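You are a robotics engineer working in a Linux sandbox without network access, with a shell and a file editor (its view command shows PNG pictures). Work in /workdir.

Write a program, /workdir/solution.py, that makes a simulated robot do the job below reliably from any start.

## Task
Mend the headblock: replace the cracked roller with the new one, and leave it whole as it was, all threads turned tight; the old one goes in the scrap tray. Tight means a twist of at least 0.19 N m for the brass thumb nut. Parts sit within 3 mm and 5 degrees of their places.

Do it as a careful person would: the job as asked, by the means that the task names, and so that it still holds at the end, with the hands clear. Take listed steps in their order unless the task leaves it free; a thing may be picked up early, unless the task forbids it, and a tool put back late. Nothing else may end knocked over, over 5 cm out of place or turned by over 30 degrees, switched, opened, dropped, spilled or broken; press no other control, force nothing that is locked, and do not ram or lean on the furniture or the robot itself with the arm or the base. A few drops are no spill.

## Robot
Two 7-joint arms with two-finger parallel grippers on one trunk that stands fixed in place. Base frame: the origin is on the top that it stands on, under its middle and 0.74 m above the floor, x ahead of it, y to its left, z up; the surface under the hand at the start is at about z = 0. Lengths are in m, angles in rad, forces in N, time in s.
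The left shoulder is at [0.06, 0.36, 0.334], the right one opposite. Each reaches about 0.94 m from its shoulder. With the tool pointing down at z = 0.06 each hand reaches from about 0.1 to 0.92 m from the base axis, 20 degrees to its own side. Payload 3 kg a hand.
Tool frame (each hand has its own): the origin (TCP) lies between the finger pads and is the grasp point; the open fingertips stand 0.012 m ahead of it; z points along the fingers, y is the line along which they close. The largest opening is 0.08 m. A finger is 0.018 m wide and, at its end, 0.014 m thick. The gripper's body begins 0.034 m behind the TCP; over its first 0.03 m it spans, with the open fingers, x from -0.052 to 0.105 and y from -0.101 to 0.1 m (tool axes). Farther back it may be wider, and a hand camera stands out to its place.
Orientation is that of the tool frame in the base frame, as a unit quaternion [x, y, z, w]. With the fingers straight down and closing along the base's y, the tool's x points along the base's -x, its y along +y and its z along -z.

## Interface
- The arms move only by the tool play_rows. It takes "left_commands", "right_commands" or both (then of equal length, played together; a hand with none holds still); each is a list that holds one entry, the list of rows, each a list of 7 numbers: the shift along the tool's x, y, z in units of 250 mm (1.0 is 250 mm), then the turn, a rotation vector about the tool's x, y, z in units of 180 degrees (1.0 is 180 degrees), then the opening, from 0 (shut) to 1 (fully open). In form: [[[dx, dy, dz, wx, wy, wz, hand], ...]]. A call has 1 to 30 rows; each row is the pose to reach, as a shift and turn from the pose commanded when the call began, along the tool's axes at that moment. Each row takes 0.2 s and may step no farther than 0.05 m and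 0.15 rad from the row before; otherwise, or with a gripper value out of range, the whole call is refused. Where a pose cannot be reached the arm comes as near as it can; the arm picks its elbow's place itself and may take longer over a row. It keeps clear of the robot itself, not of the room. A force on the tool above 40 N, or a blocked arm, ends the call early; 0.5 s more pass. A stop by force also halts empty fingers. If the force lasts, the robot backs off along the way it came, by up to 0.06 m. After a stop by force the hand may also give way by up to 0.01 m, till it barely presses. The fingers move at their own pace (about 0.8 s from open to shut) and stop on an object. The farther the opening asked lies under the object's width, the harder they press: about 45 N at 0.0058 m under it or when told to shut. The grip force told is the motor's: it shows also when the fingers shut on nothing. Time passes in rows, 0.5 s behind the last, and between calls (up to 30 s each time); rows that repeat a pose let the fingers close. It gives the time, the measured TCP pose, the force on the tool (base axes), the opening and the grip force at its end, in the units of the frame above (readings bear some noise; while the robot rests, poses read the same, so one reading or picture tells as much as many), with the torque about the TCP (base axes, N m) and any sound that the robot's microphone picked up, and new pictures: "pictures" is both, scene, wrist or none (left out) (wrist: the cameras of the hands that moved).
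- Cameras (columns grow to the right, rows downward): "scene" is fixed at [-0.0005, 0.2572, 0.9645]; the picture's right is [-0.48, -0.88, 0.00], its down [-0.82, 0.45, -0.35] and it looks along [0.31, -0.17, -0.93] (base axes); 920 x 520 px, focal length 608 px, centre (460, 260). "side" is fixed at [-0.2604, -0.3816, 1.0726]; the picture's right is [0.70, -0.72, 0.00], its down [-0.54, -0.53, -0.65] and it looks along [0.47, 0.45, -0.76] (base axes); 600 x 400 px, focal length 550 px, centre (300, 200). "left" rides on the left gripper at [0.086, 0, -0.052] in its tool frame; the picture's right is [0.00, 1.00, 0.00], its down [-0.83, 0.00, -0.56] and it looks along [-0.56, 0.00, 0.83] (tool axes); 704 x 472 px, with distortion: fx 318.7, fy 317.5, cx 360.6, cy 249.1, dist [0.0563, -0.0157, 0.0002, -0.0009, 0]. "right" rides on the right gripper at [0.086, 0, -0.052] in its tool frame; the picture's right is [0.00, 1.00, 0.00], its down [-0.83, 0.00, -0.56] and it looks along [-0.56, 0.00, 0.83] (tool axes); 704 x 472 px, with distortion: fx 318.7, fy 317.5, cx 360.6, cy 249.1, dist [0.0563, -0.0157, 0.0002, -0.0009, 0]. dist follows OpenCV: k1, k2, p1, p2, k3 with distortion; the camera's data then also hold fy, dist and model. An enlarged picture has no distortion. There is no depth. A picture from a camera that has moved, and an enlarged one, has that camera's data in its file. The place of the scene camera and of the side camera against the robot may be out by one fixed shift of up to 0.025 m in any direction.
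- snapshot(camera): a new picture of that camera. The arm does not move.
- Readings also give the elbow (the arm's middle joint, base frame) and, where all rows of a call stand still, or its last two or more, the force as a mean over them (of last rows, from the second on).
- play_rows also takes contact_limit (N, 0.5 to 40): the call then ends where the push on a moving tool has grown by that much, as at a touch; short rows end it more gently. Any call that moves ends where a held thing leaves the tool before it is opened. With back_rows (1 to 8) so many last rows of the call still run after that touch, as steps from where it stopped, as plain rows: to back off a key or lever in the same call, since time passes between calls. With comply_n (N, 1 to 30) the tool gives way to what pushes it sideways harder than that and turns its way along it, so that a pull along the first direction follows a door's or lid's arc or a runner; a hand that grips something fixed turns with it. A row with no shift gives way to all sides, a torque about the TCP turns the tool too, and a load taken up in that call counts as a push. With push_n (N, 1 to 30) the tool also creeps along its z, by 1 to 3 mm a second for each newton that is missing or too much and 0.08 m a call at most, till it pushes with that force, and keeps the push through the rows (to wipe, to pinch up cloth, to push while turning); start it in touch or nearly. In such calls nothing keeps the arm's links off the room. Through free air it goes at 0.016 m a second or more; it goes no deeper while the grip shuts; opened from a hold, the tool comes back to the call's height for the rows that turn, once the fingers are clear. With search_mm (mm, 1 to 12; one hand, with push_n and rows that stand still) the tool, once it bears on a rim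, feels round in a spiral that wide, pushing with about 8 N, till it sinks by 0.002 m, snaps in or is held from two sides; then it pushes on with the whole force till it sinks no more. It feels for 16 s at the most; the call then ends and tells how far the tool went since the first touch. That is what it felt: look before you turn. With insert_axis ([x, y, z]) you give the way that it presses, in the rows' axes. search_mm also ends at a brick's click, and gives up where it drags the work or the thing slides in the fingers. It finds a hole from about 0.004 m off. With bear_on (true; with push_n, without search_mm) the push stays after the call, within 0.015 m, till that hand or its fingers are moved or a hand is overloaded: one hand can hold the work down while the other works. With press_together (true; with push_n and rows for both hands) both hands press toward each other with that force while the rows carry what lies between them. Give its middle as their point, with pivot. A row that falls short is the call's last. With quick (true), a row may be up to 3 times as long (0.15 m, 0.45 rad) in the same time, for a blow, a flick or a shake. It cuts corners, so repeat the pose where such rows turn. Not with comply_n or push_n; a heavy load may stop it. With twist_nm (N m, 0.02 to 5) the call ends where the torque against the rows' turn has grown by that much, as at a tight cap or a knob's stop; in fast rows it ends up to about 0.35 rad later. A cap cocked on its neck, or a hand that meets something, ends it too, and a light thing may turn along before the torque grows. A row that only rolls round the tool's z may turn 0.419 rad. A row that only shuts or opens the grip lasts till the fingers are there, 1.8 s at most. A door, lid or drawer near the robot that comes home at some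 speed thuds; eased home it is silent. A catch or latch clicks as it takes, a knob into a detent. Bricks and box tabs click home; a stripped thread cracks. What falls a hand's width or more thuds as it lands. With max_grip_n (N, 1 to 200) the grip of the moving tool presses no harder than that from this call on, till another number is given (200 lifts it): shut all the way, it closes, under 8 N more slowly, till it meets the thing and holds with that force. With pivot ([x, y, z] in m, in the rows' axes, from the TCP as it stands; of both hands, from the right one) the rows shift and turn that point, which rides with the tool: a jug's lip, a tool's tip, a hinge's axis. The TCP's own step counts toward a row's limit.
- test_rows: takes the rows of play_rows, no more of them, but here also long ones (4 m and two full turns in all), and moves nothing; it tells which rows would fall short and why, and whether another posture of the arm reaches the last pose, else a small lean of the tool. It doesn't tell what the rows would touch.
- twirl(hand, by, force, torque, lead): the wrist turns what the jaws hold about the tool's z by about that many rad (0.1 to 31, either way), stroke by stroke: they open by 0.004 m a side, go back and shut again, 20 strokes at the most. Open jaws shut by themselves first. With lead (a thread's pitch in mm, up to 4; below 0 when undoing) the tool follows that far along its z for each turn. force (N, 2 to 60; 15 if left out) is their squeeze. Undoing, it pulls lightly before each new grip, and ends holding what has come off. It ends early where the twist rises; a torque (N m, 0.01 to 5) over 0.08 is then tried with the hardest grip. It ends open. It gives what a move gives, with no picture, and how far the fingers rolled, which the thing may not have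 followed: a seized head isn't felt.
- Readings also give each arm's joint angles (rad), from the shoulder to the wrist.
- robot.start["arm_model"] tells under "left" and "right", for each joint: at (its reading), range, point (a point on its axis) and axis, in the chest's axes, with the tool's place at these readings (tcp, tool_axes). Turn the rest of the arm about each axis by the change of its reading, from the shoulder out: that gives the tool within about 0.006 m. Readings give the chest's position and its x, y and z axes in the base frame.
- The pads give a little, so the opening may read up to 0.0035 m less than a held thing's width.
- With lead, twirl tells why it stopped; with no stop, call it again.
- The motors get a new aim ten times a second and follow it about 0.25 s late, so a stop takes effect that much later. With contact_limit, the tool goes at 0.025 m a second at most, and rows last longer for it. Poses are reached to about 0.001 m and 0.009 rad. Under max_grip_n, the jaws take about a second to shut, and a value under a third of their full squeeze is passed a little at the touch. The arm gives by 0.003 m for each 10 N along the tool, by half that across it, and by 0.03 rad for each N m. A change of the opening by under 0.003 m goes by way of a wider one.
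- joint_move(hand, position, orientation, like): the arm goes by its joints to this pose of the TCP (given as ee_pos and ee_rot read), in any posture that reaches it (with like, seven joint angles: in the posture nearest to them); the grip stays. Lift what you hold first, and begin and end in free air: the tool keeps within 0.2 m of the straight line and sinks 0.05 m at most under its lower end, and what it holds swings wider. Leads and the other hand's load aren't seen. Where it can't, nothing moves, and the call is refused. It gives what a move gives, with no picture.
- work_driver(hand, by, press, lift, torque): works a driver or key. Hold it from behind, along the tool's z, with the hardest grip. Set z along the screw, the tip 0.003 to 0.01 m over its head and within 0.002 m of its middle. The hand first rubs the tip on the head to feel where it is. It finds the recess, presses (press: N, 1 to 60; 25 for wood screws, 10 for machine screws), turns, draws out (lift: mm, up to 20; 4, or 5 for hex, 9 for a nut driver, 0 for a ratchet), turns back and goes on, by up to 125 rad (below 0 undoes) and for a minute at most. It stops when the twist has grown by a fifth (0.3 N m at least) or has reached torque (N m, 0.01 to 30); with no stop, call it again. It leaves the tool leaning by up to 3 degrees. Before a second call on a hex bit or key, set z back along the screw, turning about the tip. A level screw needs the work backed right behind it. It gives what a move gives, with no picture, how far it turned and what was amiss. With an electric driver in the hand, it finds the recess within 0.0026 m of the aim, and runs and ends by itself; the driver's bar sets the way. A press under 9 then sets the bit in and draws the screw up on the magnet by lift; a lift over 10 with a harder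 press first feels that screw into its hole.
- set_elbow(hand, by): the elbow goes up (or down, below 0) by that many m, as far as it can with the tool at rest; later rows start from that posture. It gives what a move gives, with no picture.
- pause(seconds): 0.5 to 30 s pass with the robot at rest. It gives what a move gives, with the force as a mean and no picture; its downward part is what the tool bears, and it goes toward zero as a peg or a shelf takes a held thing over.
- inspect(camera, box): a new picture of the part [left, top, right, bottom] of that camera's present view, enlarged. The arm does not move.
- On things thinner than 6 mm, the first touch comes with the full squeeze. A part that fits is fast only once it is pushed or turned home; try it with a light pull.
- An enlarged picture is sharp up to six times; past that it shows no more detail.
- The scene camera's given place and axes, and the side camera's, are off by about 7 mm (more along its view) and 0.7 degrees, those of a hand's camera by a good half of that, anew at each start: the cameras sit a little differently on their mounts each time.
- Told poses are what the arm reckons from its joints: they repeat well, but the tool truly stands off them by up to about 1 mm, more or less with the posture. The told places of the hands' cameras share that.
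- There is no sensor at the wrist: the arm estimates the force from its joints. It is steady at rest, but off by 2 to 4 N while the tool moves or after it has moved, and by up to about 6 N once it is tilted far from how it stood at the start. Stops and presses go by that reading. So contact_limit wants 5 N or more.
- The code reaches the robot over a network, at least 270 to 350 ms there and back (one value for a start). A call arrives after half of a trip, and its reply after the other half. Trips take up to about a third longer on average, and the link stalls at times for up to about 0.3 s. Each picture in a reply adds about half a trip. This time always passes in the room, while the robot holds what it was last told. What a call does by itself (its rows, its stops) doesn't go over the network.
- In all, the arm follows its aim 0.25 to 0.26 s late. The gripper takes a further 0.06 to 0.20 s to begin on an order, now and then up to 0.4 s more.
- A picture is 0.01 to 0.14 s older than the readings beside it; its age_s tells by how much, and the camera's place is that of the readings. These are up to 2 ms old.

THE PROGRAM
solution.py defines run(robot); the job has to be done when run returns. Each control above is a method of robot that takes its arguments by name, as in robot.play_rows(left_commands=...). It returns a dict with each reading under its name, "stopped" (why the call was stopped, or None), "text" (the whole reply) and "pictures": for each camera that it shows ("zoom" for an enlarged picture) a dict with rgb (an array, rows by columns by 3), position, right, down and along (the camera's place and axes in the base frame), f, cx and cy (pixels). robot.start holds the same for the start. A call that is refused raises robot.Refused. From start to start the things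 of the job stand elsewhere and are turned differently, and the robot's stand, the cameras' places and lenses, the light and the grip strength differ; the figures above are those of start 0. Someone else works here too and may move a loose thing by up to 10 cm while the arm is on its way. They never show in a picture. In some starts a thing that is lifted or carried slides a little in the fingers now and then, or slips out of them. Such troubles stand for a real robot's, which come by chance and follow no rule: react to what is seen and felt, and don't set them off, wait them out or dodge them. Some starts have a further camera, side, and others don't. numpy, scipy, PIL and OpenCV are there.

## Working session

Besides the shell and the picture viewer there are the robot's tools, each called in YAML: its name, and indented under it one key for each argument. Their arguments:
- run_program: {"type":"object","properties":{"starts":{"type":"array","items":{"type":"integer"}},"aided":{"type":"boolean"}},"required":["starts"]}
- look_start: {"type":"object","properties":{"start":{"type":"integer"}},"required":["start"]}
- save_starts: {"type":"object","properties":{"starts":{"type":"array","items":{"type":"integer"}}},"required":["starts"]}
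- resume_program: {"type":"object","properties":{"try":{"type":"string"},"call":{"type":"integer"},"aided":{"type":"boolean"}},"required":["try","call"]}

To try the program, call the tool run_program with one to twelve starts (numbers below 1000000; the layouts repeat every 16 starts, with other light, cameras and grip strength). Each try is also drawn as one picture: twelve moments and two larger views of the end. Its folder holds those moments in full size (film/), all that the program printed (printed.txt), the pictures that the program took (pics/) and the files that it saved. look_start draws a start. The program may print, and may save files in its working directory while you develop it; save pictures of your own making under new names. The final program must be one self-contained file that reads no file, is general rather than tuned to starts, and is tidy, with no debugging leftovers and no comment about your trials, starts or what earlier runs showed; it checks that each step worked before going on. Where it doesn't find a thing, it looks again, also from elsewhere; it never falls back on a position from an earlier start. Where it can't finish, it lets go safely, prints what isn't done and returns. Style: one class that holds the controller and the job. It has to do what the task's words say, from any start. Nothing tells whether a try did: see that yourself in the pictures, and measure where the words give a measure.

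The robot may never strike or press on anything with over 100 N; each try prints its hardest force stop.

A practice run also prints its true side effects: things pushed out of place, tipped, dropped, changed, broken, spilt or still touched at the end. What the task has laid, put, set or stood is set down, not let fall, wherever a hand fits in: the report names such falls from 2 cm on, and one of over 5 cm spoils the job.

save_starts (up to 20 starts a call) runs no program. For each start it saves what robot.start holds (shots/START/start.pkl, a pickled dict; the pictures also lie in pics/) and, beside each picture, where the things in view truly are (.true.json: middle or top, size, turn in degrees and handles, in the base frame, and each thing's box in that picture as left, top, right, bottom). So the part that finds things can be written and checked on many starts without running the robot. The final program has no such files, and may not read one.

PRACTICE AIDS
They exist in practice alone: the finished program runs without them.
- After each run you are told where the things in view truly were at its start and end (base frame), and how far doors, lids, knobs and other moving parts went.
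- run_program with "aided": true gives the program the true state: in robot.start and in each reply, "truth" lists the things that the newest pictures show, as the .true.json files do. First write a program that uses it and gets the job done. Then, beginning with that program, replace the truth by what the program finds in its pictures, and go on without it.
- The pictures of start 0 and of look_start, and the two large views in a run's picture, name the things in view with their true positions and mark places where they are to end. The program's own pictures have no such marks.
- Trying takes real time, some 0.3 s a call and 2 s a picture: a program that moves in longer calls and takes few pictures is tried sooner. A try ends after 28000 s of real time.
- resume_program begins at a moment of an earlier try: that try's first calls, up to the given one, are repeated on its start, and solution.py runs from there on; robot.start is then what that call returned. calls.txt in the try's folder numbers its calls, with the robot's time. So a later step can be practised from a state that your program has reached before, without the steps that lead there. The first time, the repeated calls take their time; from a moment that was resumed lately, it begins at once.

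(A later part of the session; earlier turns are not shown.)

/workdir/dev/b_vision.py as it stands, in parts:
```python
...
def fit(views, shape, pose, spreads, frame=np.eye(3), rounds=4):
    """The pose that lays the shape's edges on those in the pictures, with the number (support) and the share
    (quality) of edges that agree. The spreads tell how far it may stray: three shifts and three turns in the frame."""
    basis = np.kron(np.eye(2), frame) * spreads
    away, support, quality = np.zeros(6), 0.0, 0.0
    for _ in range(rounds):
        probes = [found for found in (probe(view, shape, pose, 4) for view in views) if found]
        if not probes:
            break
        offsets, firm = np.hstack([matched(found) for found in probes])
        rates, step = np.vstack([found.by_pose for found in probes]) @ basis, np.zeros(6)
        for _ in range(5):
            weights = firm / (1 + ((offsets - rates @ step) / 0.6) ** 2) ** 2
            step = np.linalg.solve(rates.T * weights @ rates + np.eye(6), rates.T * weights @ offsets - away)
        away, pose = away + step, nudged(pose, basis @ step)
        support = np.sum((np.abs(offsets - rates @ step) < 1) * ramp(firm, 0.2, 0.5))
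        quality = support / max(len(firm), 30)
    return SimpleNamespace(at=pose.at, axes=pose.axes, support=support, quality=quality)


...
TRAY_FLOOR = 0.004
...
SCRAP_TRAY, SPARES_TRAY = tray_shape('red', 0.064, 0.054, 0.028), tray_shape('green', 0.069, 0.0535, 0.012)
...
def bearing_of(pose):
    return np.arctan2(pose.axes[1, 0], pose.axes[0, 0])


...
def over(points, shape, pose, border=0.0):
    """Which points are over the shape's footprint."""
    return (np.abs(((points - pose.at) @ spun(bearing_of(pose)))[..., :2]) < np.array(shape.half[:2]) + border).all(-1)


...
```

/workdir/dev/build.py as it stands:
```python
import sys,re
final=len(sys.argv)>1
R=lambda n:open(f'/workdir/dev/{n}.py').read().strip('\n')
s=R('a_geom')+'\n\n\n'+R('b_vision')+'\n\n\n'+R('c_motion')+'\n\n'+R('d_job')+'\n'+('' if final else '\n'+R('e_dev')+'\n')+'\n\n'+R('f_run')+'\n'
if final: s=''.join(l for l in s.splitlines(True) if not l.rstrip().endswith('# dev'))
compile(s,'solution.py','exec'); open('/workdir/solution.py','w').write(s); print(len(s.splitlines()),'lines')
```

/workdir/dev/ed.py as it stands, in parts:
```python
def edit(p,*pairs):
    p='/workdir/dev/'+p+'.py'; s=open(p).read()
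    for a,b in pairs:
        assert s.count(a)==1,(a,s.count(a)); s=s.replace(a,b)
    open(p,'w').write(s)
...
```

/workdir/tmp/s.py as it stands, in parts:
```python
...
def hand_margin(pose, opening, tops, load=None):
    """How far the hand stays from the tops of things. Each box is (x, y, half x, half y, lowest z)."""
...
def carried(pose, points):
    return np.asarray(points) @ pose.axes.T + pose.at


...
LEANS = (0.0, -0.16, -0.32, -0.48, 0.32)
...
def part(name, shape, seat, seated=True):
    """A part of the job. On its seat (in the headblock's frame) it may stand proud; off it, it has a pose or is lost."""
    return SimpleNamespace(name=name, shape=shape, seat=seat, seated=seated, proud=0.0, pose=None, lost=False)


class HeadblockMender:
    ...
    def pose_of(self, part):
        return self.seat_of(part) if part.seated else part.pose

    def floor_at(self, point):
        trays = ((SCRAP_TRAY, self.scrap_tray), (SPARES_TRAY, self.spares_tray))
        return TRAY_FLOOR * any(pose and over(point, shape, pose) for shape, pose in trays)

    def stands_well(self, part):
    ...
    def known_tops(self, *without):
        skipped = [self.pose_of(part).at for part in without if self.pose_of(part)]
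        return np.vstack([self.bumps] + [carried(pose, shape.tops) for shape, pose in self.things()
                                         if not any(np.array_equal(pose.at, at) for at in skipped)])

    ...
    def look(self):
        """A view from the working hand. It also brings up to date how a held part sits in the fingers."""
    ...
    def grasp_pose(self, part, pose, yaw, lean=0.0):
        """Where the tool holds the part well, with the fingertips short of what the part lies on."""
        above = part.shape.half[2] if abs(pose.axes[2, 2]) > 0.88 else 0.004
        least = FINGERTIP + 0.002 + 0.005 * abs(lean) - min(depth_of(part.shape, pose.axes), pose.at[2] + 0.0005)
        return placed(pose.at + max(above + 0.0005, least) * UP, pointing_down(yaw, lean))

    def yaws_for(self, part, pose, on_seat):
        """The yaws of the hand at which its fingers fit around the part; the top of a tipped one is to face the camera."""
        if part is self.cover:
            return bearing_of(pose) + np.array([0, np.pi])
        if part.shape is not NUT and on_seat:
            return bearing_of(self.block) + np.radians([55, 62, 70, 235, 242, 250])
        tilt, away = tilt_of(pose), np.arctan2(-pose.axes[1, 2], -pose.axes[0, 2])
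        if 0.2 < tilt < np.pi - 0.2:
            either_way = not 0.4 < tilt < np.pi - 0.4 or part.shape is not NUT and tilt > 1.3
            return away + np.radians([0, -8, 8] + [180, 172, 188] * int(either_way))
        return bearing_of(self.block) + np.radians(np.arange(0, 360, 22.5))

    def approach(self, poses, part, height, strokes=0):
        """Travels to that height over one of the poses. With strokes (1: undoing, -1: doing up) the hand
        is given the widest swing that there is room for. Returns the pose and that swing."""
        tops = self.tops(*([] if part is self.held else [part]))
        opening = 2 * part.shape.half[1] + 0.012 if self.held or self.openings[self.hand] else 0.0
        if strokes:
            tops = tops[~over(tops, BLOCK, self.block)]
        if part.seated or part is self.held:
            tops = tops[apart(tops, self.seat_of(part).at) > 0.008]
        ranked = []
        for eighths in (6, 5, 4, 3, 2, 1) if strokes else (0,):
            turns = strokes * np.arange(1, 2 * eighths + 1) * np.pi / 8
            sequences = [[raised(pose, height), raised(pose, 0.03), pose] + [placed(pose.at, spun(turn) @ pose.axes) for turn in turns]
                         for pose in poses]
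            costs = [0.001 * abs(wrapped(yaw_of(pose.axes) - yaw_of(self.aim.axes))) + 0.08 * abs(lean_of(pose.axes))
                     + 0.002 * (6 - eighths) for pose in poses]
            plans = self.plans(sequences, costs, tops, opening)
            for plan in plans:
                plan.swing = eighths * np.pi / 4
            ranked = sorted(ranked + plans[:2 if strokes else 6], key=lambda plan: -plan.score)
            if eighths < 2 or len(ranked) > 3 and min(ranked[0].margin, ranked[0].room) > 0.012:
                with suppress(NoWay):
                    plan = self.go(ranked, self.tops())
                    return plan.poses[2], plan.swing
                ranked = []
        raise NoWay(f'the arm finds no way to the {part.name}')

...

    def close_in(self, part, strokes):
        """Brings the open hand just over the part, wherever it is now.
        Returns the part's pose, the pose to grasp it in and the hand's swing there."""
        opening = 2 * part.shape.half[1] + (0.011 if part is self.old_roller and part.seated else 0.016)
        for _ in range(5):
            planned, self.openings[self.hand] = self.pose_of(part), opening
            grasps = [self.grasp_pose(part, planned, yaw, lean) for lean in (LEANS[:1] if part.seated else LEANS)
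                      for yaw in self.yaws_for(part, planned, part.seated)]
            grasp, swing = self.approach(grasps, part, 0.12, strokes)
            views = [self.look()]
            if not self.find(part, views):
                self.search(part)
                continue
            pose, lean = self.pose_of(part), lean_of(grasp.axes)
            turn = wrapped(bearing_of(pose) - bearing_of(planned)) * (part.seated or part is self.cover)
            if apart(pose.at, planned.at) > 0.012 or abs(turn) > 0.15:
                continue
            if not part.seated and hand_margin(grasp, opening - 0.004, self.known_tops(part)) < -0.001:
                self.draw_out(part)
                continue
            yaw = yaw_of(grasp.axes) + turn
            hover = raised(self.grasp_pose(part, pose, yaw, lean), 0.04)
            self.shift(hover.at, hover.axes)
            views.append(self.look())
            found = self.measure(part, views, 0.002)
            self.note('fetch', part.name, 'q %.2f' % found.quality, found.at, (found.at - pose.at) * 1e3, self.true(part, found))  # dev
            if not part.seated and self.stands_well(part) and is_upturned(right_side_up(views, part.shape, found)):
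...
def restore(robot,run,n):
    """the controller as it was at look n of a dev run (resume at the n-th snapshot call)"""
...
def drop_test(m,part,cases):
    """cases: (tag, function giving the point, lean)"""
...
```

```bash
cd /workdir && sed -n 47,162p runs/046_start124/log.txt | grep -v sight | grep -v "look " | cut -c1-230 | head -80; echo; grep -l slipped runs/*/printed.txt | tr '\n' ' '
```

```text
531.8 CASE edge
531.8 STEP carry
531.8 plan 4 margin 0.126 room 0.010 [0.3796 0.2701 0.0147] yaw 10 lean 0.00
547.3 fetch nut q 0.94 [0.3797 0.27   0.0075] [-0.1293 -0.1529  0.4601] true off [-1.3  2.   0.5]
551.6 lower gap 0.4 off [ 0.  -0.1] [-2.3 -0.3  0.9]
553.2 shut 38 0.0254 35.8 [-2.2 -0.4  1.4]
555.3 plan 0 margin 0.119 room 0.041 [0.2801 0.0817 0.1228] yaw -0 lean 0.00
573.2 block q 0.87 s 384 [0.2478 0.1267 0.0001] [0.1657 0.1462 0.1022] turn -0.08 true off [ -1.2   2.7 -34.9]
573.2 STEP recover
573.2 plan 0 margin 0.124 room 0.081 [0.2795 0.0822 0.16  ] yaw 90 lean 0.00
577.6 plan 0 margin 0.124 room 0.078 [0.2795 0.0822 0.16  ] yaw 170 lean 0.00
581.4 plan 0 margin 0.124 room 0.079 [0.2795 0.0822 0.16  ] yaw 10 lean 0.00
587.3 fallen nut [0.3832 0.1128 0.0067] tilt 179 true off [-0.8  1.8 -0.3]
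587.3 plan 5 margin 0.167 room -0.005 [0.3832 0.1128 0.0142] yaw 33 lean 0.00
592.0 plan 11 margin 0.169 room 0.000 [0.3832 0.1128 0.026 ] yaw 30 lean 0.00
598.7 stop stopped in row 14 (right hand): the force on the tool changed by as much as was asked; the commanded pose now lies on the row's line, as far along as the tool got [0.3826 0.1128 0.0263] [0.3832 0.1128 0.0114] [-3.4 -0.4
598.7 lower gap 0.3 off [-0.6  0. ] [-3.4 -0.4  1.3]
604.4 plan 13 margin 0.157 room -0.002 [0.3619 0.134  0.0142] yaw -147 lean 0.00
627.2 block q 0.88 s 392 [ 0.2478  0.1269 -0.    ] [ 0.0246  0.1338 -0.0181] turn 0.00 
627.2 plan 76 margin 0.113 room 0.014 [0.3687 0.1277 0.0153] yaw -170 lean 0.32
635.4 fetch nut q 0.75 [0.3703 0.1271 0.0045] [-0.3316 -0.7483 -2.5994] 
635.4 TROUBLE the nut does not lie as it seemed to
637.4 STEP recover
652.5 block q 0.89 s 395 [ 0.2477  0.1266 -0.    ] [-0.0984 -0.3008 -0.0329] turn -0.01 
652.5 plan 0 margin 0.161 room 0.076 [0.3706 0.1278 0.16  ] yaw 90 lean 0.00
656.9 plan 0 margin 0.161 room 0.064 [0.3706 0.1278 0.16  ] yaw 170 lean 0.00
660.7 plan 0 margin 0.161 room 0.106 [0.3706 0.1278 0.16  ] yaw 10 lean 0.00
666.4 fallen nut [0.3696 0.1278 0.0072] tilt 179 
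666.4 plan 76 margin 0.114 room 0.014 [0.3696 0.1278 0.0155] yaw -170 lean 0.32
679.2 fetch nut q 0.92 [0.37   0.1272 0.0077] [ 0.3482 -0.6082  0.57  ] 
683.5 lower gap -0.2 off [ 0.3 -0.3] [-0.3 -1.3  1.5]
685.1 shut 38 0.0258 36.3 [-0.6 -1.7  1.6]
690.3 grip nut q 0.96 [-0.3454 -0.2663  0.5319 -0.0012  0.5763 -0.0062] w 0.0258 true off [-0.4  0.7  0.7]
690.3 REFUSAL joint_move it found no way there; nothing moved
690.3 grip nut q 0.95 [-0.1928 -0.0149  0.4267  0.0033 -0.0674  0.0174] w 0.0258 true off [-0.5  0.7  0.2]
690.3 plan 50 margin 0.047 room 0.015 [ 0.5006 -0.2503  0.0206] yaw 180 lean 0.32
696.2 grip nut q 0.98 [-0.0666 -0.4985 -0.9892  0.0004 -0.1835  0.0021] w 0.0258 true off [-1.1  1.8  0.8]
700.8 stop stopped in row 10 (right hand): the force on the tool changed by as much as was asked; the commanded pose now lies on the row's line, as far along as the tool got [ 0.5009 -0.2505  0.0161] [ 0.5009 -0.2508  0.0116] [-0.
700.8 lower gap 0.5 off [-0.   0.3] [-0.3  1.   1.6]
703.4 plan 0 margin 0.097 room 0.088 [ 0.5    -0.2497  0.16  ] yaw 180 lean 0.00
705.5 plan 18 margin 0.065 room 0.078 [ 0.5    -0.2497  0.16  ] yaw -85 lean 0.00
715.1 plan 0 margin 0.097 room 0.078 [ 0.5    -0.2497  0.16  ] yaw 100 lean 0.00
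721.7 fallen nut [ 0.5013 -0.2504  0.0064] tilt 179 true off [ 0.3  1.6 -0.6]
721.7 plan 8 margin 0.097 room 0.021 [ 0.5013 -0.2504  0.0139] yaw 100 lean 0.00
727.7 fetch nut q 0.92 [ 0.5012 -0.2507  0.0073] [-0.1622 -0.3281  0.9104] true off [0.2 1.3 0.3]
732.0 lower gap 0.2 off [0.3 0.1] [-1.6 -0.4  2.9]
733.6 shut 38 0.0258 36.6 [-1.6 -0.6  2.6]
738.8 grip nut q 0.92 [ 0.2712  0.2816 -0.2567  0.0081  0.1     0.    ] w 0.0258 true off [0.2 1.1 0.5]
754.9 shut 38 0.026 34.6 [-0.6  1.3  1.9]
754.9 handover left 0.026 [-0.6  1.3  1.9]
762.1 HAND left
765.2 grip nut q 0.34 [ 0.5706 -0.0005 -1.2927 -0.0054 28.9838  0.0144] w 0.026 true off [-0.1  0.3  0.8]
765.2 plan 0 margin 0.029 room 0.021 [0.38   0.2701 0.0178] yaw 0 lean 0.00
769.7 grip nut q 0.21 [-0.8088  0.0369 -2.9866  0.0021 21.3393 -0.0058] w 0.026 true off [1.1 0.1 1.9]
774.6 stop stopped in row 11 (left hand): the force on the tool changed by as much as was asked; the commanded pose now lies on the row's line, as far along as the tool got [0.3799 0.2704 0.0133] [0.38   0.2701 0.0098] [-1.5 -0.2 
774.6 lower gap -0.5 off [-0.1  0.3] [-1.5 -0.2 -1.1]
782.7 HAND right
785.7 plan 0 margin 0.126 room 0.062 [0.3799 0.2703 0.16  ] yaw 45 lean 0.00
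789.3 plan 0 margin 0.126 room 0.057 [0.3799 0.2703 0.16  ] yaw 125 lean 0.00
793.1 plan 0 margin 0.039 room 0.066 [0.3799 0.2703 0.16  ] yaw -35 lean 0.00
798.9 fallen nut [0.3787 0.272  0.0069] tilt 1 true off [-1.3  2.  -0.1]
798.9 CASE ledge

runs/013_start0/printed.txt runs/018_start7/printed.txt runs/024_start111/printed.txt runs/031_start121/printed.txt runs/035_start200/printed.txt runs/044_start231/printed.txt 
```

```bash
cd /workdir && cat > tmp/e.py <<'EOF'
import sys; sys.path.insert(0,'dev'); from ed import *
edit('d_job',
("""    def floor_at(self, point):
        trays = ((SCRAP_TRAY, self.scrap_tray), (SPARES_TRAY, self.spares_tray))
        return TRAY_FLOOR * any(pose and over(point, shape, pose) for shape, pose in trays)
""","""    def tray_at(self, point):
        trays = ((SCRAP_TRAY, self.scrap_tray), (SPARES_TRAY, self.spares_tray))
        return next((pose for shape, pose in trays if pose and over(point, shape, pose)), None)

    def floor_at(self, point):
        return TRAY_FLOOR if self.tray_at(point) else 0.0
"""),
("""        return bearing_of(self.block) + np.radians(np.arange(0, 360, 22.5))
""","""        return bearing_of(not on_seat and self.tray_at(pose.at) or self.block) + np.radians(np.arange(0, 360, 22.5))
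"""),
("""        opening = 2 * part.shape.half[1] + (0.011 if part is self.old_roller and part.seated else 0.016)
        for _ in range(5):
            planned, self.openings[self.hand] = self.pose_of(part), opening
            grasps = [self.grasp_pose(part, planned, yaw, lean) for lean in (LEANS[:1] if part.seated else LEANS)
                      for yaw in self.yaws_for(part, planned, part.seated)]
            grasp, swing = self.approach(grasps, part, 0.12, strokes)
            views = [self.look()]
""","""        for _ in range(5):
            planned = self.pose_of(part)
            grasp, swing, roomy = self.approach_to_grasp(part, strokes)
            views = [self.look()]
"""),
("""            if not part.seated and hand_margin(grasp, opening - 0.004, self.known_tops(part)) < -0.001:
""","""            if not roomy and not self.tray_at(pose.at):
"""),
("""    def close_in(self, part, strokes):
""","""    def approach_to_grasp(self, part, strokes):
        \"\"\"Travels high over the part with the jaws as wide as there is room for.
        Returns the pose to grasp it in, the hand's swing there and whether the fingers fit around it.\"\"\"
        pose, tops = self.pose_of(part), self.known_tops(part)
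        grasps = [self.grasp_pose(part, pose, yaw, lean) for lean in (LEANS[:1] if part.seated else LEANS)
                  for yaw in self.yaws_for(part, pose, part.seated)]
        if part.seated:
            self.openings[self.hand] = 2 * part.shape.half[1] + (0.011 if part is self.old_roller else 0.016)
            return *self.approach(grasps, part, 0.12, strokes), True
        for play in (0.016, 0.009):
            opening = self.openings[self.hand] = 2 * part.shape.half[1] + play
            if fitting := [grasp for grasp in grasps if hand_margin(grasp, opening - 0.003, tops) > -0.001]:
                with suppress(NoWay):
                    return *self.approach(fitting, part, 0.12), True
        return *self.approach(grasps, part, 0.12), False

    def close_in(self, part, strokes):
"""),
("""        opening = 2 * part.shape.half[1] + 0.012 if self.held or self.openings[self.hand] else 0.0
""","""        opening = 2 * part.shape.half[1] + 0.012
        opening = opening if self.held else min(opening, self.openings[self.hand])
"""),
)
EOF
python3 tmp/e.py && python3 dev/build.py && python3 dev/undef.py; sed -n 330,490p dev/b_vision.py
```

```text
1833 lines
undefined set()
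no attr {'__dict__'}
unused methods {'mend', '__init__'}
unused {'run'}
        for keep, span, share in ((6, 0.004, 0.7), (2, 0.002, 0.3)):
            poses = [refined(views, shape, pose, span, span, share * turn, share * shape.wobble)
                     for pose in sorted(poses, key=lambda pose: -pose.quality)[:keep]]
        pose = max(poses, key=lambda pose: pose.quality)
        pose.colour, pose.merit = score, min(score, 0.6) / 0.6 * pose.quality
        found.append(pose)
    return sorted((pose for pose in found if is_borne(shape, pose, tops, 0.008)), key=lambda pose: -pose.merit)


# ---------------------------------------------------------------- the things
# Each shape has its origin in its middle (fixed things: on the table) and z up. Its edges are
# rounds (x, y, radius, low, high), rings (x, y, radius, z) and lines; its colours are patches
# (shade, z, weight, box, range of distance from the box); its tops are points to keep clear of.

def frame_lines(half_x, half_y, z, x=0.0, y=0.0, corner=0.0):
    return [((x - half_x + corner, y + side * half_y, z), (x + half_x - corner, y + side * half_y, z)) for side in (-1, 1)] \
        + [((x + side * half_x, y - half_y + corner, z), (x + side * half_x, y + half_y - corner, z)) for side in (-1, 1)]


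def slab(half_x, half_y, z, x=0.0, y=0.0):
    xs, ys = (np.linspace(-half, half, int(half / 0.005) + 2) for half in (half_x, half_y))
    return np.array([(x + along, y + across, z) for along in xs for across in ys])


def disc(radius, z, x=0.0, y=0.0):
    return np.array([(x, y, z) + radius * heading(angle) for angle in np.linspace(0, 2 * np.pi, int(800 * radius) + 5)])


def shaped(cell=0.002, rounds=(), rings=(), lines=(), skirts=(), underside=None, **more):
    return SimpleNamespace(cell=cell, rounds=rounds, rings=rings, lines=lines, skirts=skirts, underside=underside, **more)


def tray_shape(shade, half_x, half_y, height):
    box = (0, 0, half_x - 0.008, half_y - 0.008)
    rim = [np.linspace(start, end, 15) for start, end in frame_lines(half_x - 0.002, half_y - 0.002, height)]
    return shaped(0.004, lines=frame_lines(half_x, half_y, height, corner=0.012),
                  colours=[(shade, 0.6 * height, 1, box, (0, 0.003)), (shade, 0.6 * height, -1.5, box, (0.02, 0.035))],
                  tops=np.vstack(rim + [slab(half_x, half_y, TRAY_FLOOR)]), half=(half_x, half_y))


def round_part(shade, radius, half_height, steepest, **more):
    tilts = [tilt * heading(way) for tilt in np.arange(0, steepest + 0.1, np.pi / 6)
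             for way in np.linspace(0, 2 * np.pi, max(1, round(12 * np.sin(tilt))), endpoint=False)]
    blob = shaped(colours=[(shade, 0.0, 1, POINT, (0, 0.75 * radius)), (shade, 0.0, -1, POINT, (1.6 * radius, 2.1 * radius))])
    return shaped(tops=disc(radius, half_height), half=(radius, radius, half_height),
                  blob=blob, yaws=(0.0,), tilts=tilts, wobble=0.27, **more)


def roller_shape(shade):
    return round_part(
        shade, 0.016, 0.01, np.pi / 2, widths=(0.028, 0.034), rounds=[(0, 0, 0.016, -0.01, 0.01)],
        rings=[(0, 0, radius, z) for radius in (0.003, 0.007) for z in (-0.0102, 0.0102)],
        colours=[('brass', 0.01, 0.6, POINT, (0.003, 0.0065)), ('brass', 0.01, -0.6, POINT, (0.01, 0.016)),
                 (shade, 0.01, 0.6, POINT, (0.009, 0.014)), (shade, 0.0, -0.4, POINT, (0.03, 0.04))])


def closed_block(nuts):
    """The headblock with its cover on, and with the given nuts: the middle of each, or None where it is off."""
    on = [nut for nut in nuts if nut is not None]
    off = [stud for stud, nut in zip(STUDS, nuts) if nut is None]
    return shaped(
        0.004, lines=frame_lines(0.094, 0.025, 0.058), skirts=frame_lines(0.094, 0.025, 0.047)[:2],
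        rounds=[(x, y, 0.01325, z - 0.003, z + 0.007) for x, y, z in on] + [(x, y, 0.0029, 0.059, 0.069) for x, y, _ in off],
        rings=[(x, y, 0.00315, z + 0.007) for x, y, z in on] + [(x, y, 0.002, 0.07) for x, y, _ in off],
        colours=[('cream', 0.058, 1 - 0.25 * len(on), (0, 0, 0.085 - 0.015 * len(on), 0.016), (0, 0.003)),
                 ('cream', 0.058, -0.5, (0, 0, 0.085, 0.016), (0.02, 0.032))]
        + [('brass', z + 0.004, 0.3, (x, y, 0, 0), (0, 0.011)) for x, y, z in on])


POINT = (0, 0, 0, 0)
TRAY_FLOOR = 0.004
STUDS = np.array([[0.078, 0.0, 0.0], [-0.078, 0.0, 0.0]])
SPINDLE = np.array([0.036, -0.012, 0.0])
NUT_SEAT, COVER_SEAT, ROLLER_SEAT = 0.065, 0.0525, 0.034
NUT = round_part(
    'brass', 0.0135, 0.007, np.pi, widths=(0.0225, 0.0285),
    rounds=[(0, 0, 0.01325, -0.003, 0.007)], rings=[(0, 0, 0.00315, z) for z in (-0.007, 0.007)],
    colours=[('brass', 0.004, 1, POINT, (0.005, 0.012)), ('brass', 0.004, -1, POINT, (0.02, 0.028))])
NEW_ROLLER, OLD_ROLLER = roller_shape('dark'), roller_shape('brown')
COVER = shaped(
    0.004, lines=frame_lines(0.094, 0.025, 0.0055), skirts=frame_lines(0.094, 0.025, -0.0055)[:2],
    rings=[(x, y, 0.0038, 0.0055) for x, y, _ in STUDS],
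    colours=[('cream', 0.0055, 1, (0, 0, 0.085, 0.016), (0, 0.003)), ('cream', 0.0055, -1, (0, 0, 0.085, 0.016), (0.02, 0.032))],
    tops=slab(0.094, 0.025, 0.0055), half=(0.094, 0.025, 0.0055), widths=(0.046, 0.053), wobble=0.07,
    yaws=np.radians(np.arange(0, 180, 5)), tilts=[(x, y, 0) for x in (-0.25, 0, 0.25) for y in np.linspace(-0.39, 0.39, 7)])
COVER.blob = COVER
COVER.underside = shaped(
    lines=frame_lines(0.094, 0.025, -0.0055)[:2] + frame_lines(0.094, 0.022, -0.0055)[:2] + frame_lines(0.094, 0.022, 0.0025)[2:]
    + [side for x, y, _ in STUDS for side in pairwise(disc(0.0038, 0.0025, x, y))],
    skirts=frame_lines(0.094, 0.025, 0.0055)[:2])
STUD = shaped(rounds=[(0, 0, 0.0029, 0.059, 0.069)], rings=[(0, 0, 0.002, 0.07)])
BLOCK = shaped(
    0.003, rings=[(x, y, 0.007, 0.054) for x, y, _ in STUDS] + [(x, y, 0.002, 0.07) for x, y, _ in STUDS]
    + [(0.08, -0.036, 0.005, 0.038), (-0.07, -0.036, 0.005, 0.038), (0.036, 0.0095, 0.0076, 0.022)],
    rounds=[(x, y, 0.0029, 0.055, 0.069) for x, y, _ in STUDS],
    lines=frame_lines(0.1, 0.055, 0.016) + sum((frame_lines(0.0085, 0.015, 0.022, x, 0.006) for x in (-0.054, -0.033, -0.012)), []),
    colours=[('brass', 0.022, 1.4, (-0.033, 0.006, 0.028, 0.013), (0, 0.002)),
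             ('brass', 0.022, -2, (-0.033, 0.006, 0.028, 0.013), (0.01, 0.022)),
             ('brass', 0.022, 0.3, (0.036, 0.0095, 0, 0), (0, 0.008)),
             ('table', 0.016, 0.3, (0, -0.035, 0.06, 0.008), (0, 0.002)), ('cream', 0.016, -1, (0, 0, 0.09, 0.045), (0, 0.002))],
    tops=np.vstack([slab(0.1, 0.055, 0.016), slab(0.03, 0.012, 0.04, -0.033, 0.004), disc(0.003, 0.046, 0.036, 0.0095),
                    disc(0.003, 0.049, *SPINDLE[:2]), disc(0.005, 0.038, 0.08, -0.036), disc(0.005, 0.038, -0.07, -0.036)]
                   + [disc(radius, z, x, y) for x, y, _ in STUDS for radius, z in ((0.007, 0.054), (0.003, 0.07))]),
    half=(0.1, 0.055))
SCRAP_TRAY, SPARES_TRAY = tray_shape('red', 0.064, 0.054, 0.028), tray_shape('green', 0.069, 0.0535, 0.012)
LEAFLET = shaped(
    0.005, lines=[((-0.21, -0.0965, 0.002), (0.21, -0.0965, 0.002))]
    + [((x, -0.0965, 0.002), (x, 0.0, 0.133)) for x in (-0.21, 0.21)],
    colours=[('pale', 0.015, 0.8, (0, -0.085, 0.2, 0.006), (0, 0.003)), ('pale', 0.0, -1.2, (0, -0.118, 0.2, 0.008), (0, 0.003))]
    + [('pale', 0.12, weight, (x, -0.009, 0.006, 0.02), (0, 0.003))
       for x, weight in ((-0.235, -0.5), (-0.198, 0.3), (0.198, 0.3), (0.235, -0.5))],
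    tops=np.array([(x, y, min(0.16 + 1.373 * y, 0.28)) for x, y, _ in slab(0.225, 0.112, 0)]), half=(0.21, 0.0965))


def finger_corners(opening, side):
    """A finger's corners in the tool's frame."""
    return np.array([(x, side * (opening / 2 + y), z) for x in (-0.011, 0.011)
                     for y, z in ((0, 0.012), (0.015, 0.012), (0, -0.012), (0.04, -0.02), (0.02, -0.04), (0.06, -0.04))])


def corners_of(shape):
    return np.array([(x, y, z) for x in (-1, 1) for y in (-1, 1) for z in (-1, 1)]) * shape.half


def bearing_of(pose):
    return np.arctan2(pose.axes[1, 0], pose.axes[0, 0])


def tilt_of(pose):
    return np.arccos(np.clip(pose.axes[2, 2], -1, 1))


def is_upturned(pose):
    return tilt_of(pose) > 2.3


def depth_of(shape, axes):
    """How far a part with these axes reaches down below its middle."""
    return np.hypot(*axes[2, :2] * shape.half[:2]) + abs(axes[2, 2]) * shape.half[2]


def over(points, shape, pose, border=0.0):
    """Which points are over the shape's footprint."""
    return (np.abs(((points - pose.at) @ spun(bearing_of(pose)))[..., :2]) < np.array(shape.half[:2]) + border).all(-1)


ROOM = np.stack(np.meshgrid(np.arange(0.0, 0.65, 0.01), np.arange(-0.55, 0.62, 0.01), np.arange(0, 0.11, 0.015),
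                            indexing='ij'), -1)


def shows(view, points, shade):
    """Whether the points that the view takes in have that shade, nearly all."""
    pixels = project(view, points)
    clear = sampled(view.clear, pixels) > 0.99
    return np.sum(sampled(view.shades[shade], pixels)[clear] < 0.3) <= 0.2 * clear.sum()


def seen_empty(view):
    """The points of ROOM through which the view shows bare table."""
    pixels = project(view, ROOM.reshape(len(ROOM), -1, 3))
    return (sampled(view.shades['table'] * view.clear, pixels) > 0.5).reshape(ROOM.shape[:3])
```

```bash
cd /workdir && sed -i 's/for play in (0.016, 0.009):/for slack in (0.016, 0.009):/; s/2 \* part.shape.half\[1\] + play$/2 * part.shape.half[1] + slack/' dev/d_job.py && cat > dev/x2.py <<'EOF'
def run(robot):
    m=restore(robot,'031_start124',42)
    nut=m.nuts[0]
    B=lambda *p: (lambda: carried(m.block,p))
    drop_test(m,nut,[('scrap',lambda:m.scrap_tray.at+(0.02,0.01,0.11),None,0),
      ('ledge2',B(-0.03,0.045,0.11),None,0),('rim',lambda:carried(m.spares_tray,(0.066,0,0.1)),None,0),
      ('spares',lambda:carried(m.spares_tray,(0.045,0.03,0.08)),None,0),('ledge3',B(0.02,0.04,0.1),None,0),('table',B(0.0,0.09,0.1),None,0)])
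EOF
dev/xp; grep snapshot runs/031_start124/calls.txt | sed -n '29p;42p'
```

```text
151 366.1 s snapshot
196 439.4 s snapshot
```

resume_program:
  try: "031_start124"
  call: 196
  aided: true

```text
start 124: the program ran to its end; ended at 801 s after 238 calls; force stops 0; side effects: none; picture: runs/047_start124/film.png
truly, at the start (base frame, m): headblock middle [0.25, 0.123, 0.035], turned -80.0 degrees; new roller middle [0.367, 0.246, 0.01], turned -110.0 degrees; head cover middle [0.25, 0.123, 0.053], turned -80.0 degrees; brass thumb nut middle [0.237, 0.2, 0.065], turned -80.0 degrees; brass thumb nut middle [0.263, 0.046, 0.065], turned -80.0 degrees; cracked roller middle [0.244, 0.085, 0.034], turned -80.0 degrees; scrap tray top [0.282, -0.089, 0.004], turned -108.0 degrees; headblock leaflet middle [0.542, 0.154, 0.133], turned -88.0 degrees; green tile block middle [0.56, 0.46, 0.048], turned 89.0 degrees; green tour shirt middle [0.343, 0.591, 0.032], its own corners (two of the hem, then the upper outer ends) [[0.264, 0.587, 0.001], [0.336, 0.595, 0.001], [0.392, 0.493, 0.001], [0.288, 0.668, 0.001]], the middle of its top edge [0.427, 0.569, 0.005], 20% lying open; step four key middle [0.569, 0.789, 0.123], slid to -0.0 (shut 0.0, open 0.003); step five key middle [0.611, 0.789, 0.123], slid to -0.0 (shut 0.0, open 0.003); green spares tray middle [0.272, 0.324, 0.006], turned -90.0 degrees; scrap tray middle [0.282, -0.089, 0.014], turned -108.0 degrees; step six key middle [0.653, 0.789, 0.123], slid to -0.0 (shut 0.0, open 0.003); step seven key middle [0.695, 0.789, 0.123], slid to -0.0 (shut 0.0, open 0.003)
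truly, at the end (base frame, m): headblock middle [0.249, 0.124, 0.035], turned -80.0 degrees; new roller middle [0.244, 0.086, 0.034], turned -134.0 degrees; head cover middle [0.249, 0.124, 0.053], turned -80.0 degrees; brass thumb nut middle [0.141, 0.129, 0.007], turned -112.0 degrees; brass thumb nut middle [0.325, -0.053, 0.011], turned 149.0 degrees; cracked roller middle [0.286, -0.086, 0.014], turned -86.0 degrees; scrap tray top [0.284, -0.087, 0.004], turned -108.0 degrees; scrap tray middle [0.284, -0.087, 0.014], turned -108.0 degrees; headblock leaflet middle [0.542, 0.154, 0.133], turned -88.0 degrees; red tour shirt middle [0.337, -0.369, 0.032], its own corners (two of the hem, then the upper outer ends) [[0.416, -0.365, 0.001], [0.344, -0.373, 0.001], [0.288, -0.271, 0.001], [0.392, -0.446, 0.001]], the middle of its top edge [0.253, -0.347, 0.005], 20% lying open; green spares tray middle [0.272, 0.324, 0.006], turned -90.0 degrees; green tile block middle [0.56, 0.46, 0.048], turned 89.0 degrees
truly, parts that move: step four key slides from 0 (shut) to 3 (open) mm: -0 at the start, -0 to -0 on the way, -0 at the end; step five key slides from 0 (shut) to 3 (open) mm: -0 at the start, -0 to -0 on the way, -0 at the end; step six key slides from 0 (shut) to 3 (open) mm: -0 at the start, -0 to -0 on the way, -0 at the end; step seven key slides from 0 (shut) to 3 (open) mm: -0 at the start, -0 to -0 on the way, -0 at the end
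recover: the fingers meet something beside the nut.
recover: the fingers meet something beside the nut.
recover: the fingers meet something beside the nut.
recover: the fingers meet something beside the nut.
recover: the fingers meet something beside the nut.
recover: the fingers meet something beside the nut.
recover: the fingers meet something beside the nut.
recover: the fingers meet something beside the nut.
scrap FAILED 22+340 s [ 0.3242 -0.0519  0.0109] true off [-0.8  1.1 -0.1]
```

```bash
cd /workdir && grep -v sight runs/047_start124/log.txt | grep -v "look " | cut -c1-150 | head -60; ls runs/047_start124/pics | tail -5
```

```text
439.0 CASE scrap
439.0 STEP carry
439.0 plan 11 margin 0.016 room 0.017 [ 0.1408 -0.0298  0.0153] yaw 168 lean 0.00
446.2 fetch nut q 0.83 [ 0.1405 -0.03    0.0079] [-0.2075 -0.4391  0.935 ] true off [-0.5  1.   0.9]
450.6 lower gap 0.4 off [0.6 0.2] [-2.6 -0.9  1.3]
452.2 shut 38 0.0256 34.3 [-1.6  0.   0.8]
454.3 plan 4 margin 0.045 room 0.077 [ 0.3009 -0.0755  0.1175] yaw 180 lean 0.00
475.9 block q 0.87 s 389 [ 0.2479  0.1266 -0.0001] [-0.6681  1.0466 -0.1285] turn 0.00 true off [ -1.1   2.6 -35.1]
475.9 STEP recover
475.9 plan 0 margin 0.046 room 0.102 [ 0.3006 -0.0753  0.16  ] yaw 90 lean 0.00
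480.5 plan 0 margin 0.046 room 0.108 [ 0.3006 -0.0753  0.16  ] yaw 170 lean 0.00
484.3 plan 0 margin 0.046 room 0.107 [ 0.3006 -0.0753  0.16  ] yaw 10 lean 0.00
490.1 fallen nut [ 0.3224 -0.0525  0.0103] tilt 180 true off [-0.6  1.5 -0.7]
490.1 plan 14 margin 0.064 room -0.005 [ 0.3224 -0.0525  0.0178] yaw 28 lean 0.00
498.3 fetch nut q 0.95 [ 0.3221 -0.0528  0.0112] [-0.3003 -0.2729  0.8663] true off [-0.9  1.2  0.2]
501.6 stop stopped in row 4 (right hand): the force on the tool changed by as much as was asked; the commanded pose now lies on the row's line, as far
501.6 lower gap 21.6 off [0.  1.1] [-3.2 -1.8  4. ]
502.9 stop stopped in row 2 (right hand): the force on the tool changed by as much as was asked; the commanded pose now lies on the row's line, as far
502.9 lower gap 21.6 off [0.  0.7] [-3.  -0.4  3. ]
502.9 TROUBLE the fingers meet something beside the nut
504.4 STEP recover
516.0 block q 0.87 s 390 [0.2474 0.1267 0.0001] [-0.4765  0.0161  0.1119] turn -0.02 true off [ -1.6   2.7 -34.9]
516.0 plan 0 margin 0.065 room 0.119 [ 0.3224 -0.0525  0.16  ] yaw 90 lean 0.00
520.8 plan 0 margin 0.065 room 0.103 [ 0.3224 -0.0525  0.16  ] yaw 170 lean 0.00
524.6 plan 0 margin 0.065 room 0.099 [ 0.3224 -0.0525  0.16  ] yaw 10 lean 0.00
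530.4 fallen nut [ 0.3222 -0.0532  0.0109] tilt 180 true off [-0.8  1.8 -0.1]
530.4 plan 1 margin 0.064 room -0.006 [ 0.3222 -0.0532  0.0184] yaw 95 lean 0.00
540.9 fetch nut q 0.94 [ 0.3219 -0.0537  0.0121] [-0.2988 -0.4905  1.2456] true off [-1.1  1.3  1.1]
544.3 stop stopped in row 4 (right hand): the force on the tool changed by as much as was asked; the commanded pose now lies on the row's line, as far
544.3 lower gap 20.8 off [-0.2 -0.4] [-3.3 -0.3  4.1]
545.6 stop stopped in row 2 (right hand): the force on the tool changed by as much as was asked; the commanded pose now lies on the row's line, as far
545.6 lower gap 20.8 off [ 0.1 -0.3] [-2.2 -0.9  3.6]
545.6 TROUBLE the fingers meet something beside the nut
547.2 STEP recover
560.9 block q 0.88 s 395 [0.2476 0.1267 0.0001] [0.1811 0.0802 0.0982] turn -0.00 true off [ -1.4   2.7 -34.9]
560.9 plan 0 margin 0.065 room 0.119 [ 0.3222 -0.0532  0.16  ] yaw 90 lean 0.00
565.6 plan 0 margin 0.065 room 0.103 [ 0.3222 -0.0532  0.16  ] yaw 170 lean 0.00
569.5 plan 0 margin 0.065 room 0.100 [ 0.3222 -0.0532  0.16  ] yaw 10 lean 0.00
575.2 fallen nut [ 0.3229 -0.0527  0.0107] tilt 180 true off [-0.1  1.3 -0.3]
575.2 plan 13 margin 0.064 room -0.007 [ 0.3229 -0.0527  0.0182] yaw 5 lean 0.00
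584.4 fetch nut q 0.94 [ 0.3227 -0.0527  0.0116] [-0.1529  0.0234  0.898 ] true off [-0.3  1.3  0.6]
587.7 stop stopped in row 4 (right hand): the force on the tool changed by as much as was asked; the commanded pose now lies on the row's line, as far
587.7 lower gap 21.6 off [-0.1  0.2] [-2.   0.2  3.4]
589.0 stop stopped in row 2 (right hand): the force on the tool changed by as much as was asked; the commanded pose now lies on the row's line, as far
589.0 lower gap 21.6 off [-0.   0.4] [-2.2  1.3  2.8]
589.0 TROUBLE the fingers meet something beside the nut
591.1 STEP recover
602.8 block q 0.84 s 376 [0.2476 0.1266 0.0001] [-0.0188 -0.1404  0.0637] turn -0.01 true off [ -1.4   2.6 -34.9]
602.8 plan 0 margin 0.066 room 0.119 [ 0.3229 -0.0527  0.16  ] yaw 90 lean 0.00
607.4 plan 0 margin 0.066 room 0.103 [ 0.3229 -0.0527  0.16  ] yaw 170 lean 0.00
611.2 plan 0 margin 0.066 room 0.100 [ 0.3229 -0.0527  0.16  ] yaw 10 lean 0.00
617.0 fallen nut [ 0.3228 -0.0524  0.0108] tilt 180 true off [-0.2  1.6 -0.2]
617.0 plan 2 margin 0.064 room -0.006 [ 0.3228 -0.0524  0.0183] yaw 118 lean 0.00
627.6 fetch nut q 0.89 [ 0.323  -0.0532  0.0119] [ 0.1931 -0.8081  1.1152] true off [-0.   0.8  0.9]
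631.0 stop stopped in row 4 (right hand): the force on the tool changed by as much as was asked; the commanded pose now lies on the row's line, as far
631.0 lower gap 21.1 off [0.5 0.2] [-0.6 -0.2  1.8]
632.2 stop stopped in row 2 (right hand): the force on the tool changed by as much as was asked; the commanded pose now lies on the row's line, as far
632.2 lower gap 21.1 off [0.8 0.3] [-0.9  0.   0.6]
632.2 TROUBLE the fingers meet something beside the nut
633.6 STEP recover
479_right.png
481_right.json
481_right.png
486_right.json
486_right.png
```

View /workdir/runs/047_start124/film.png

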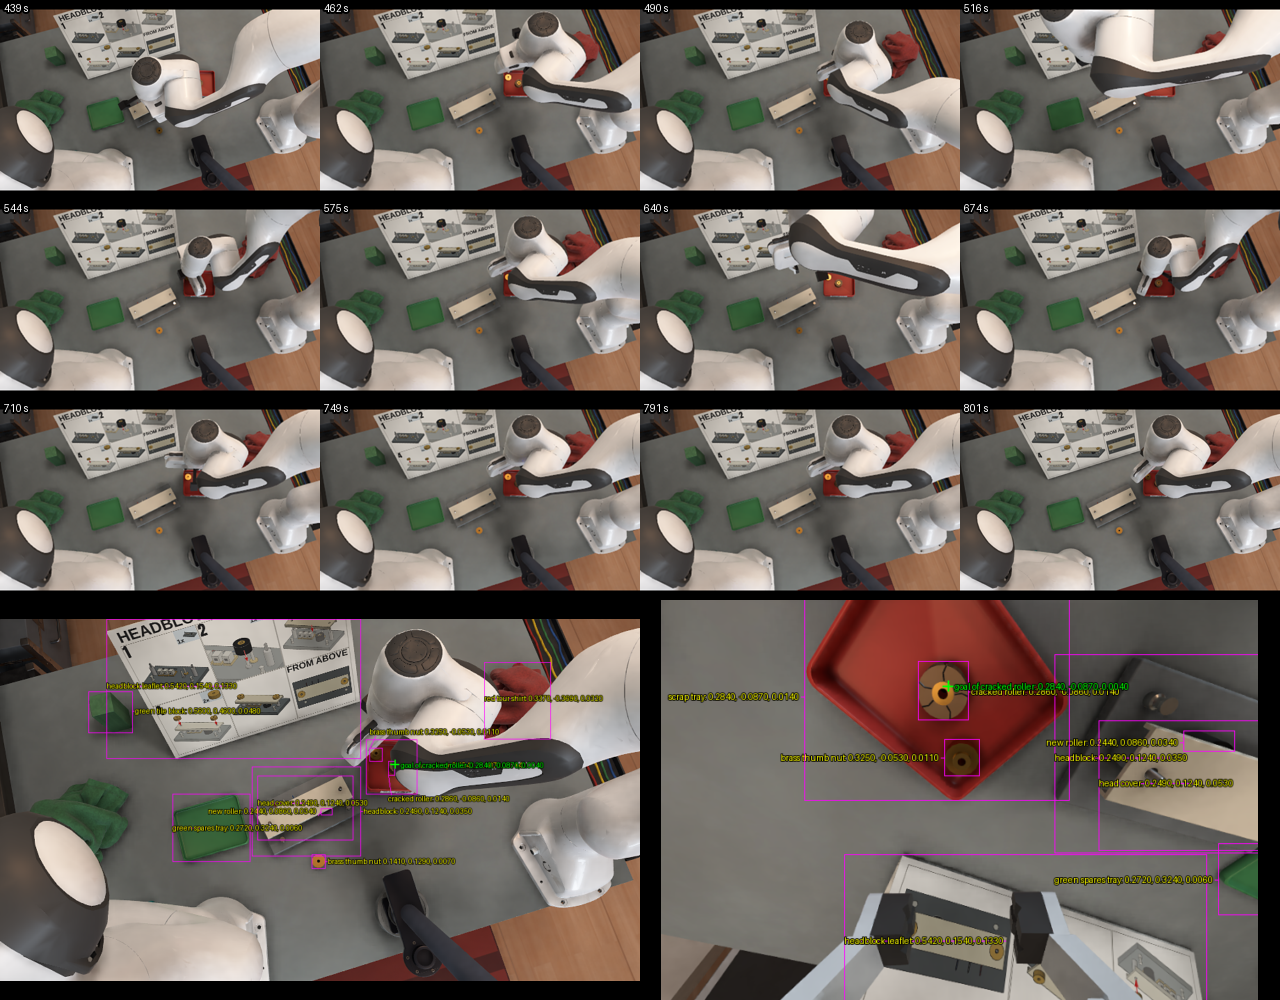

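```bash
cd /workdir && python3 dev/build.py
```

```text
1833 lines
```

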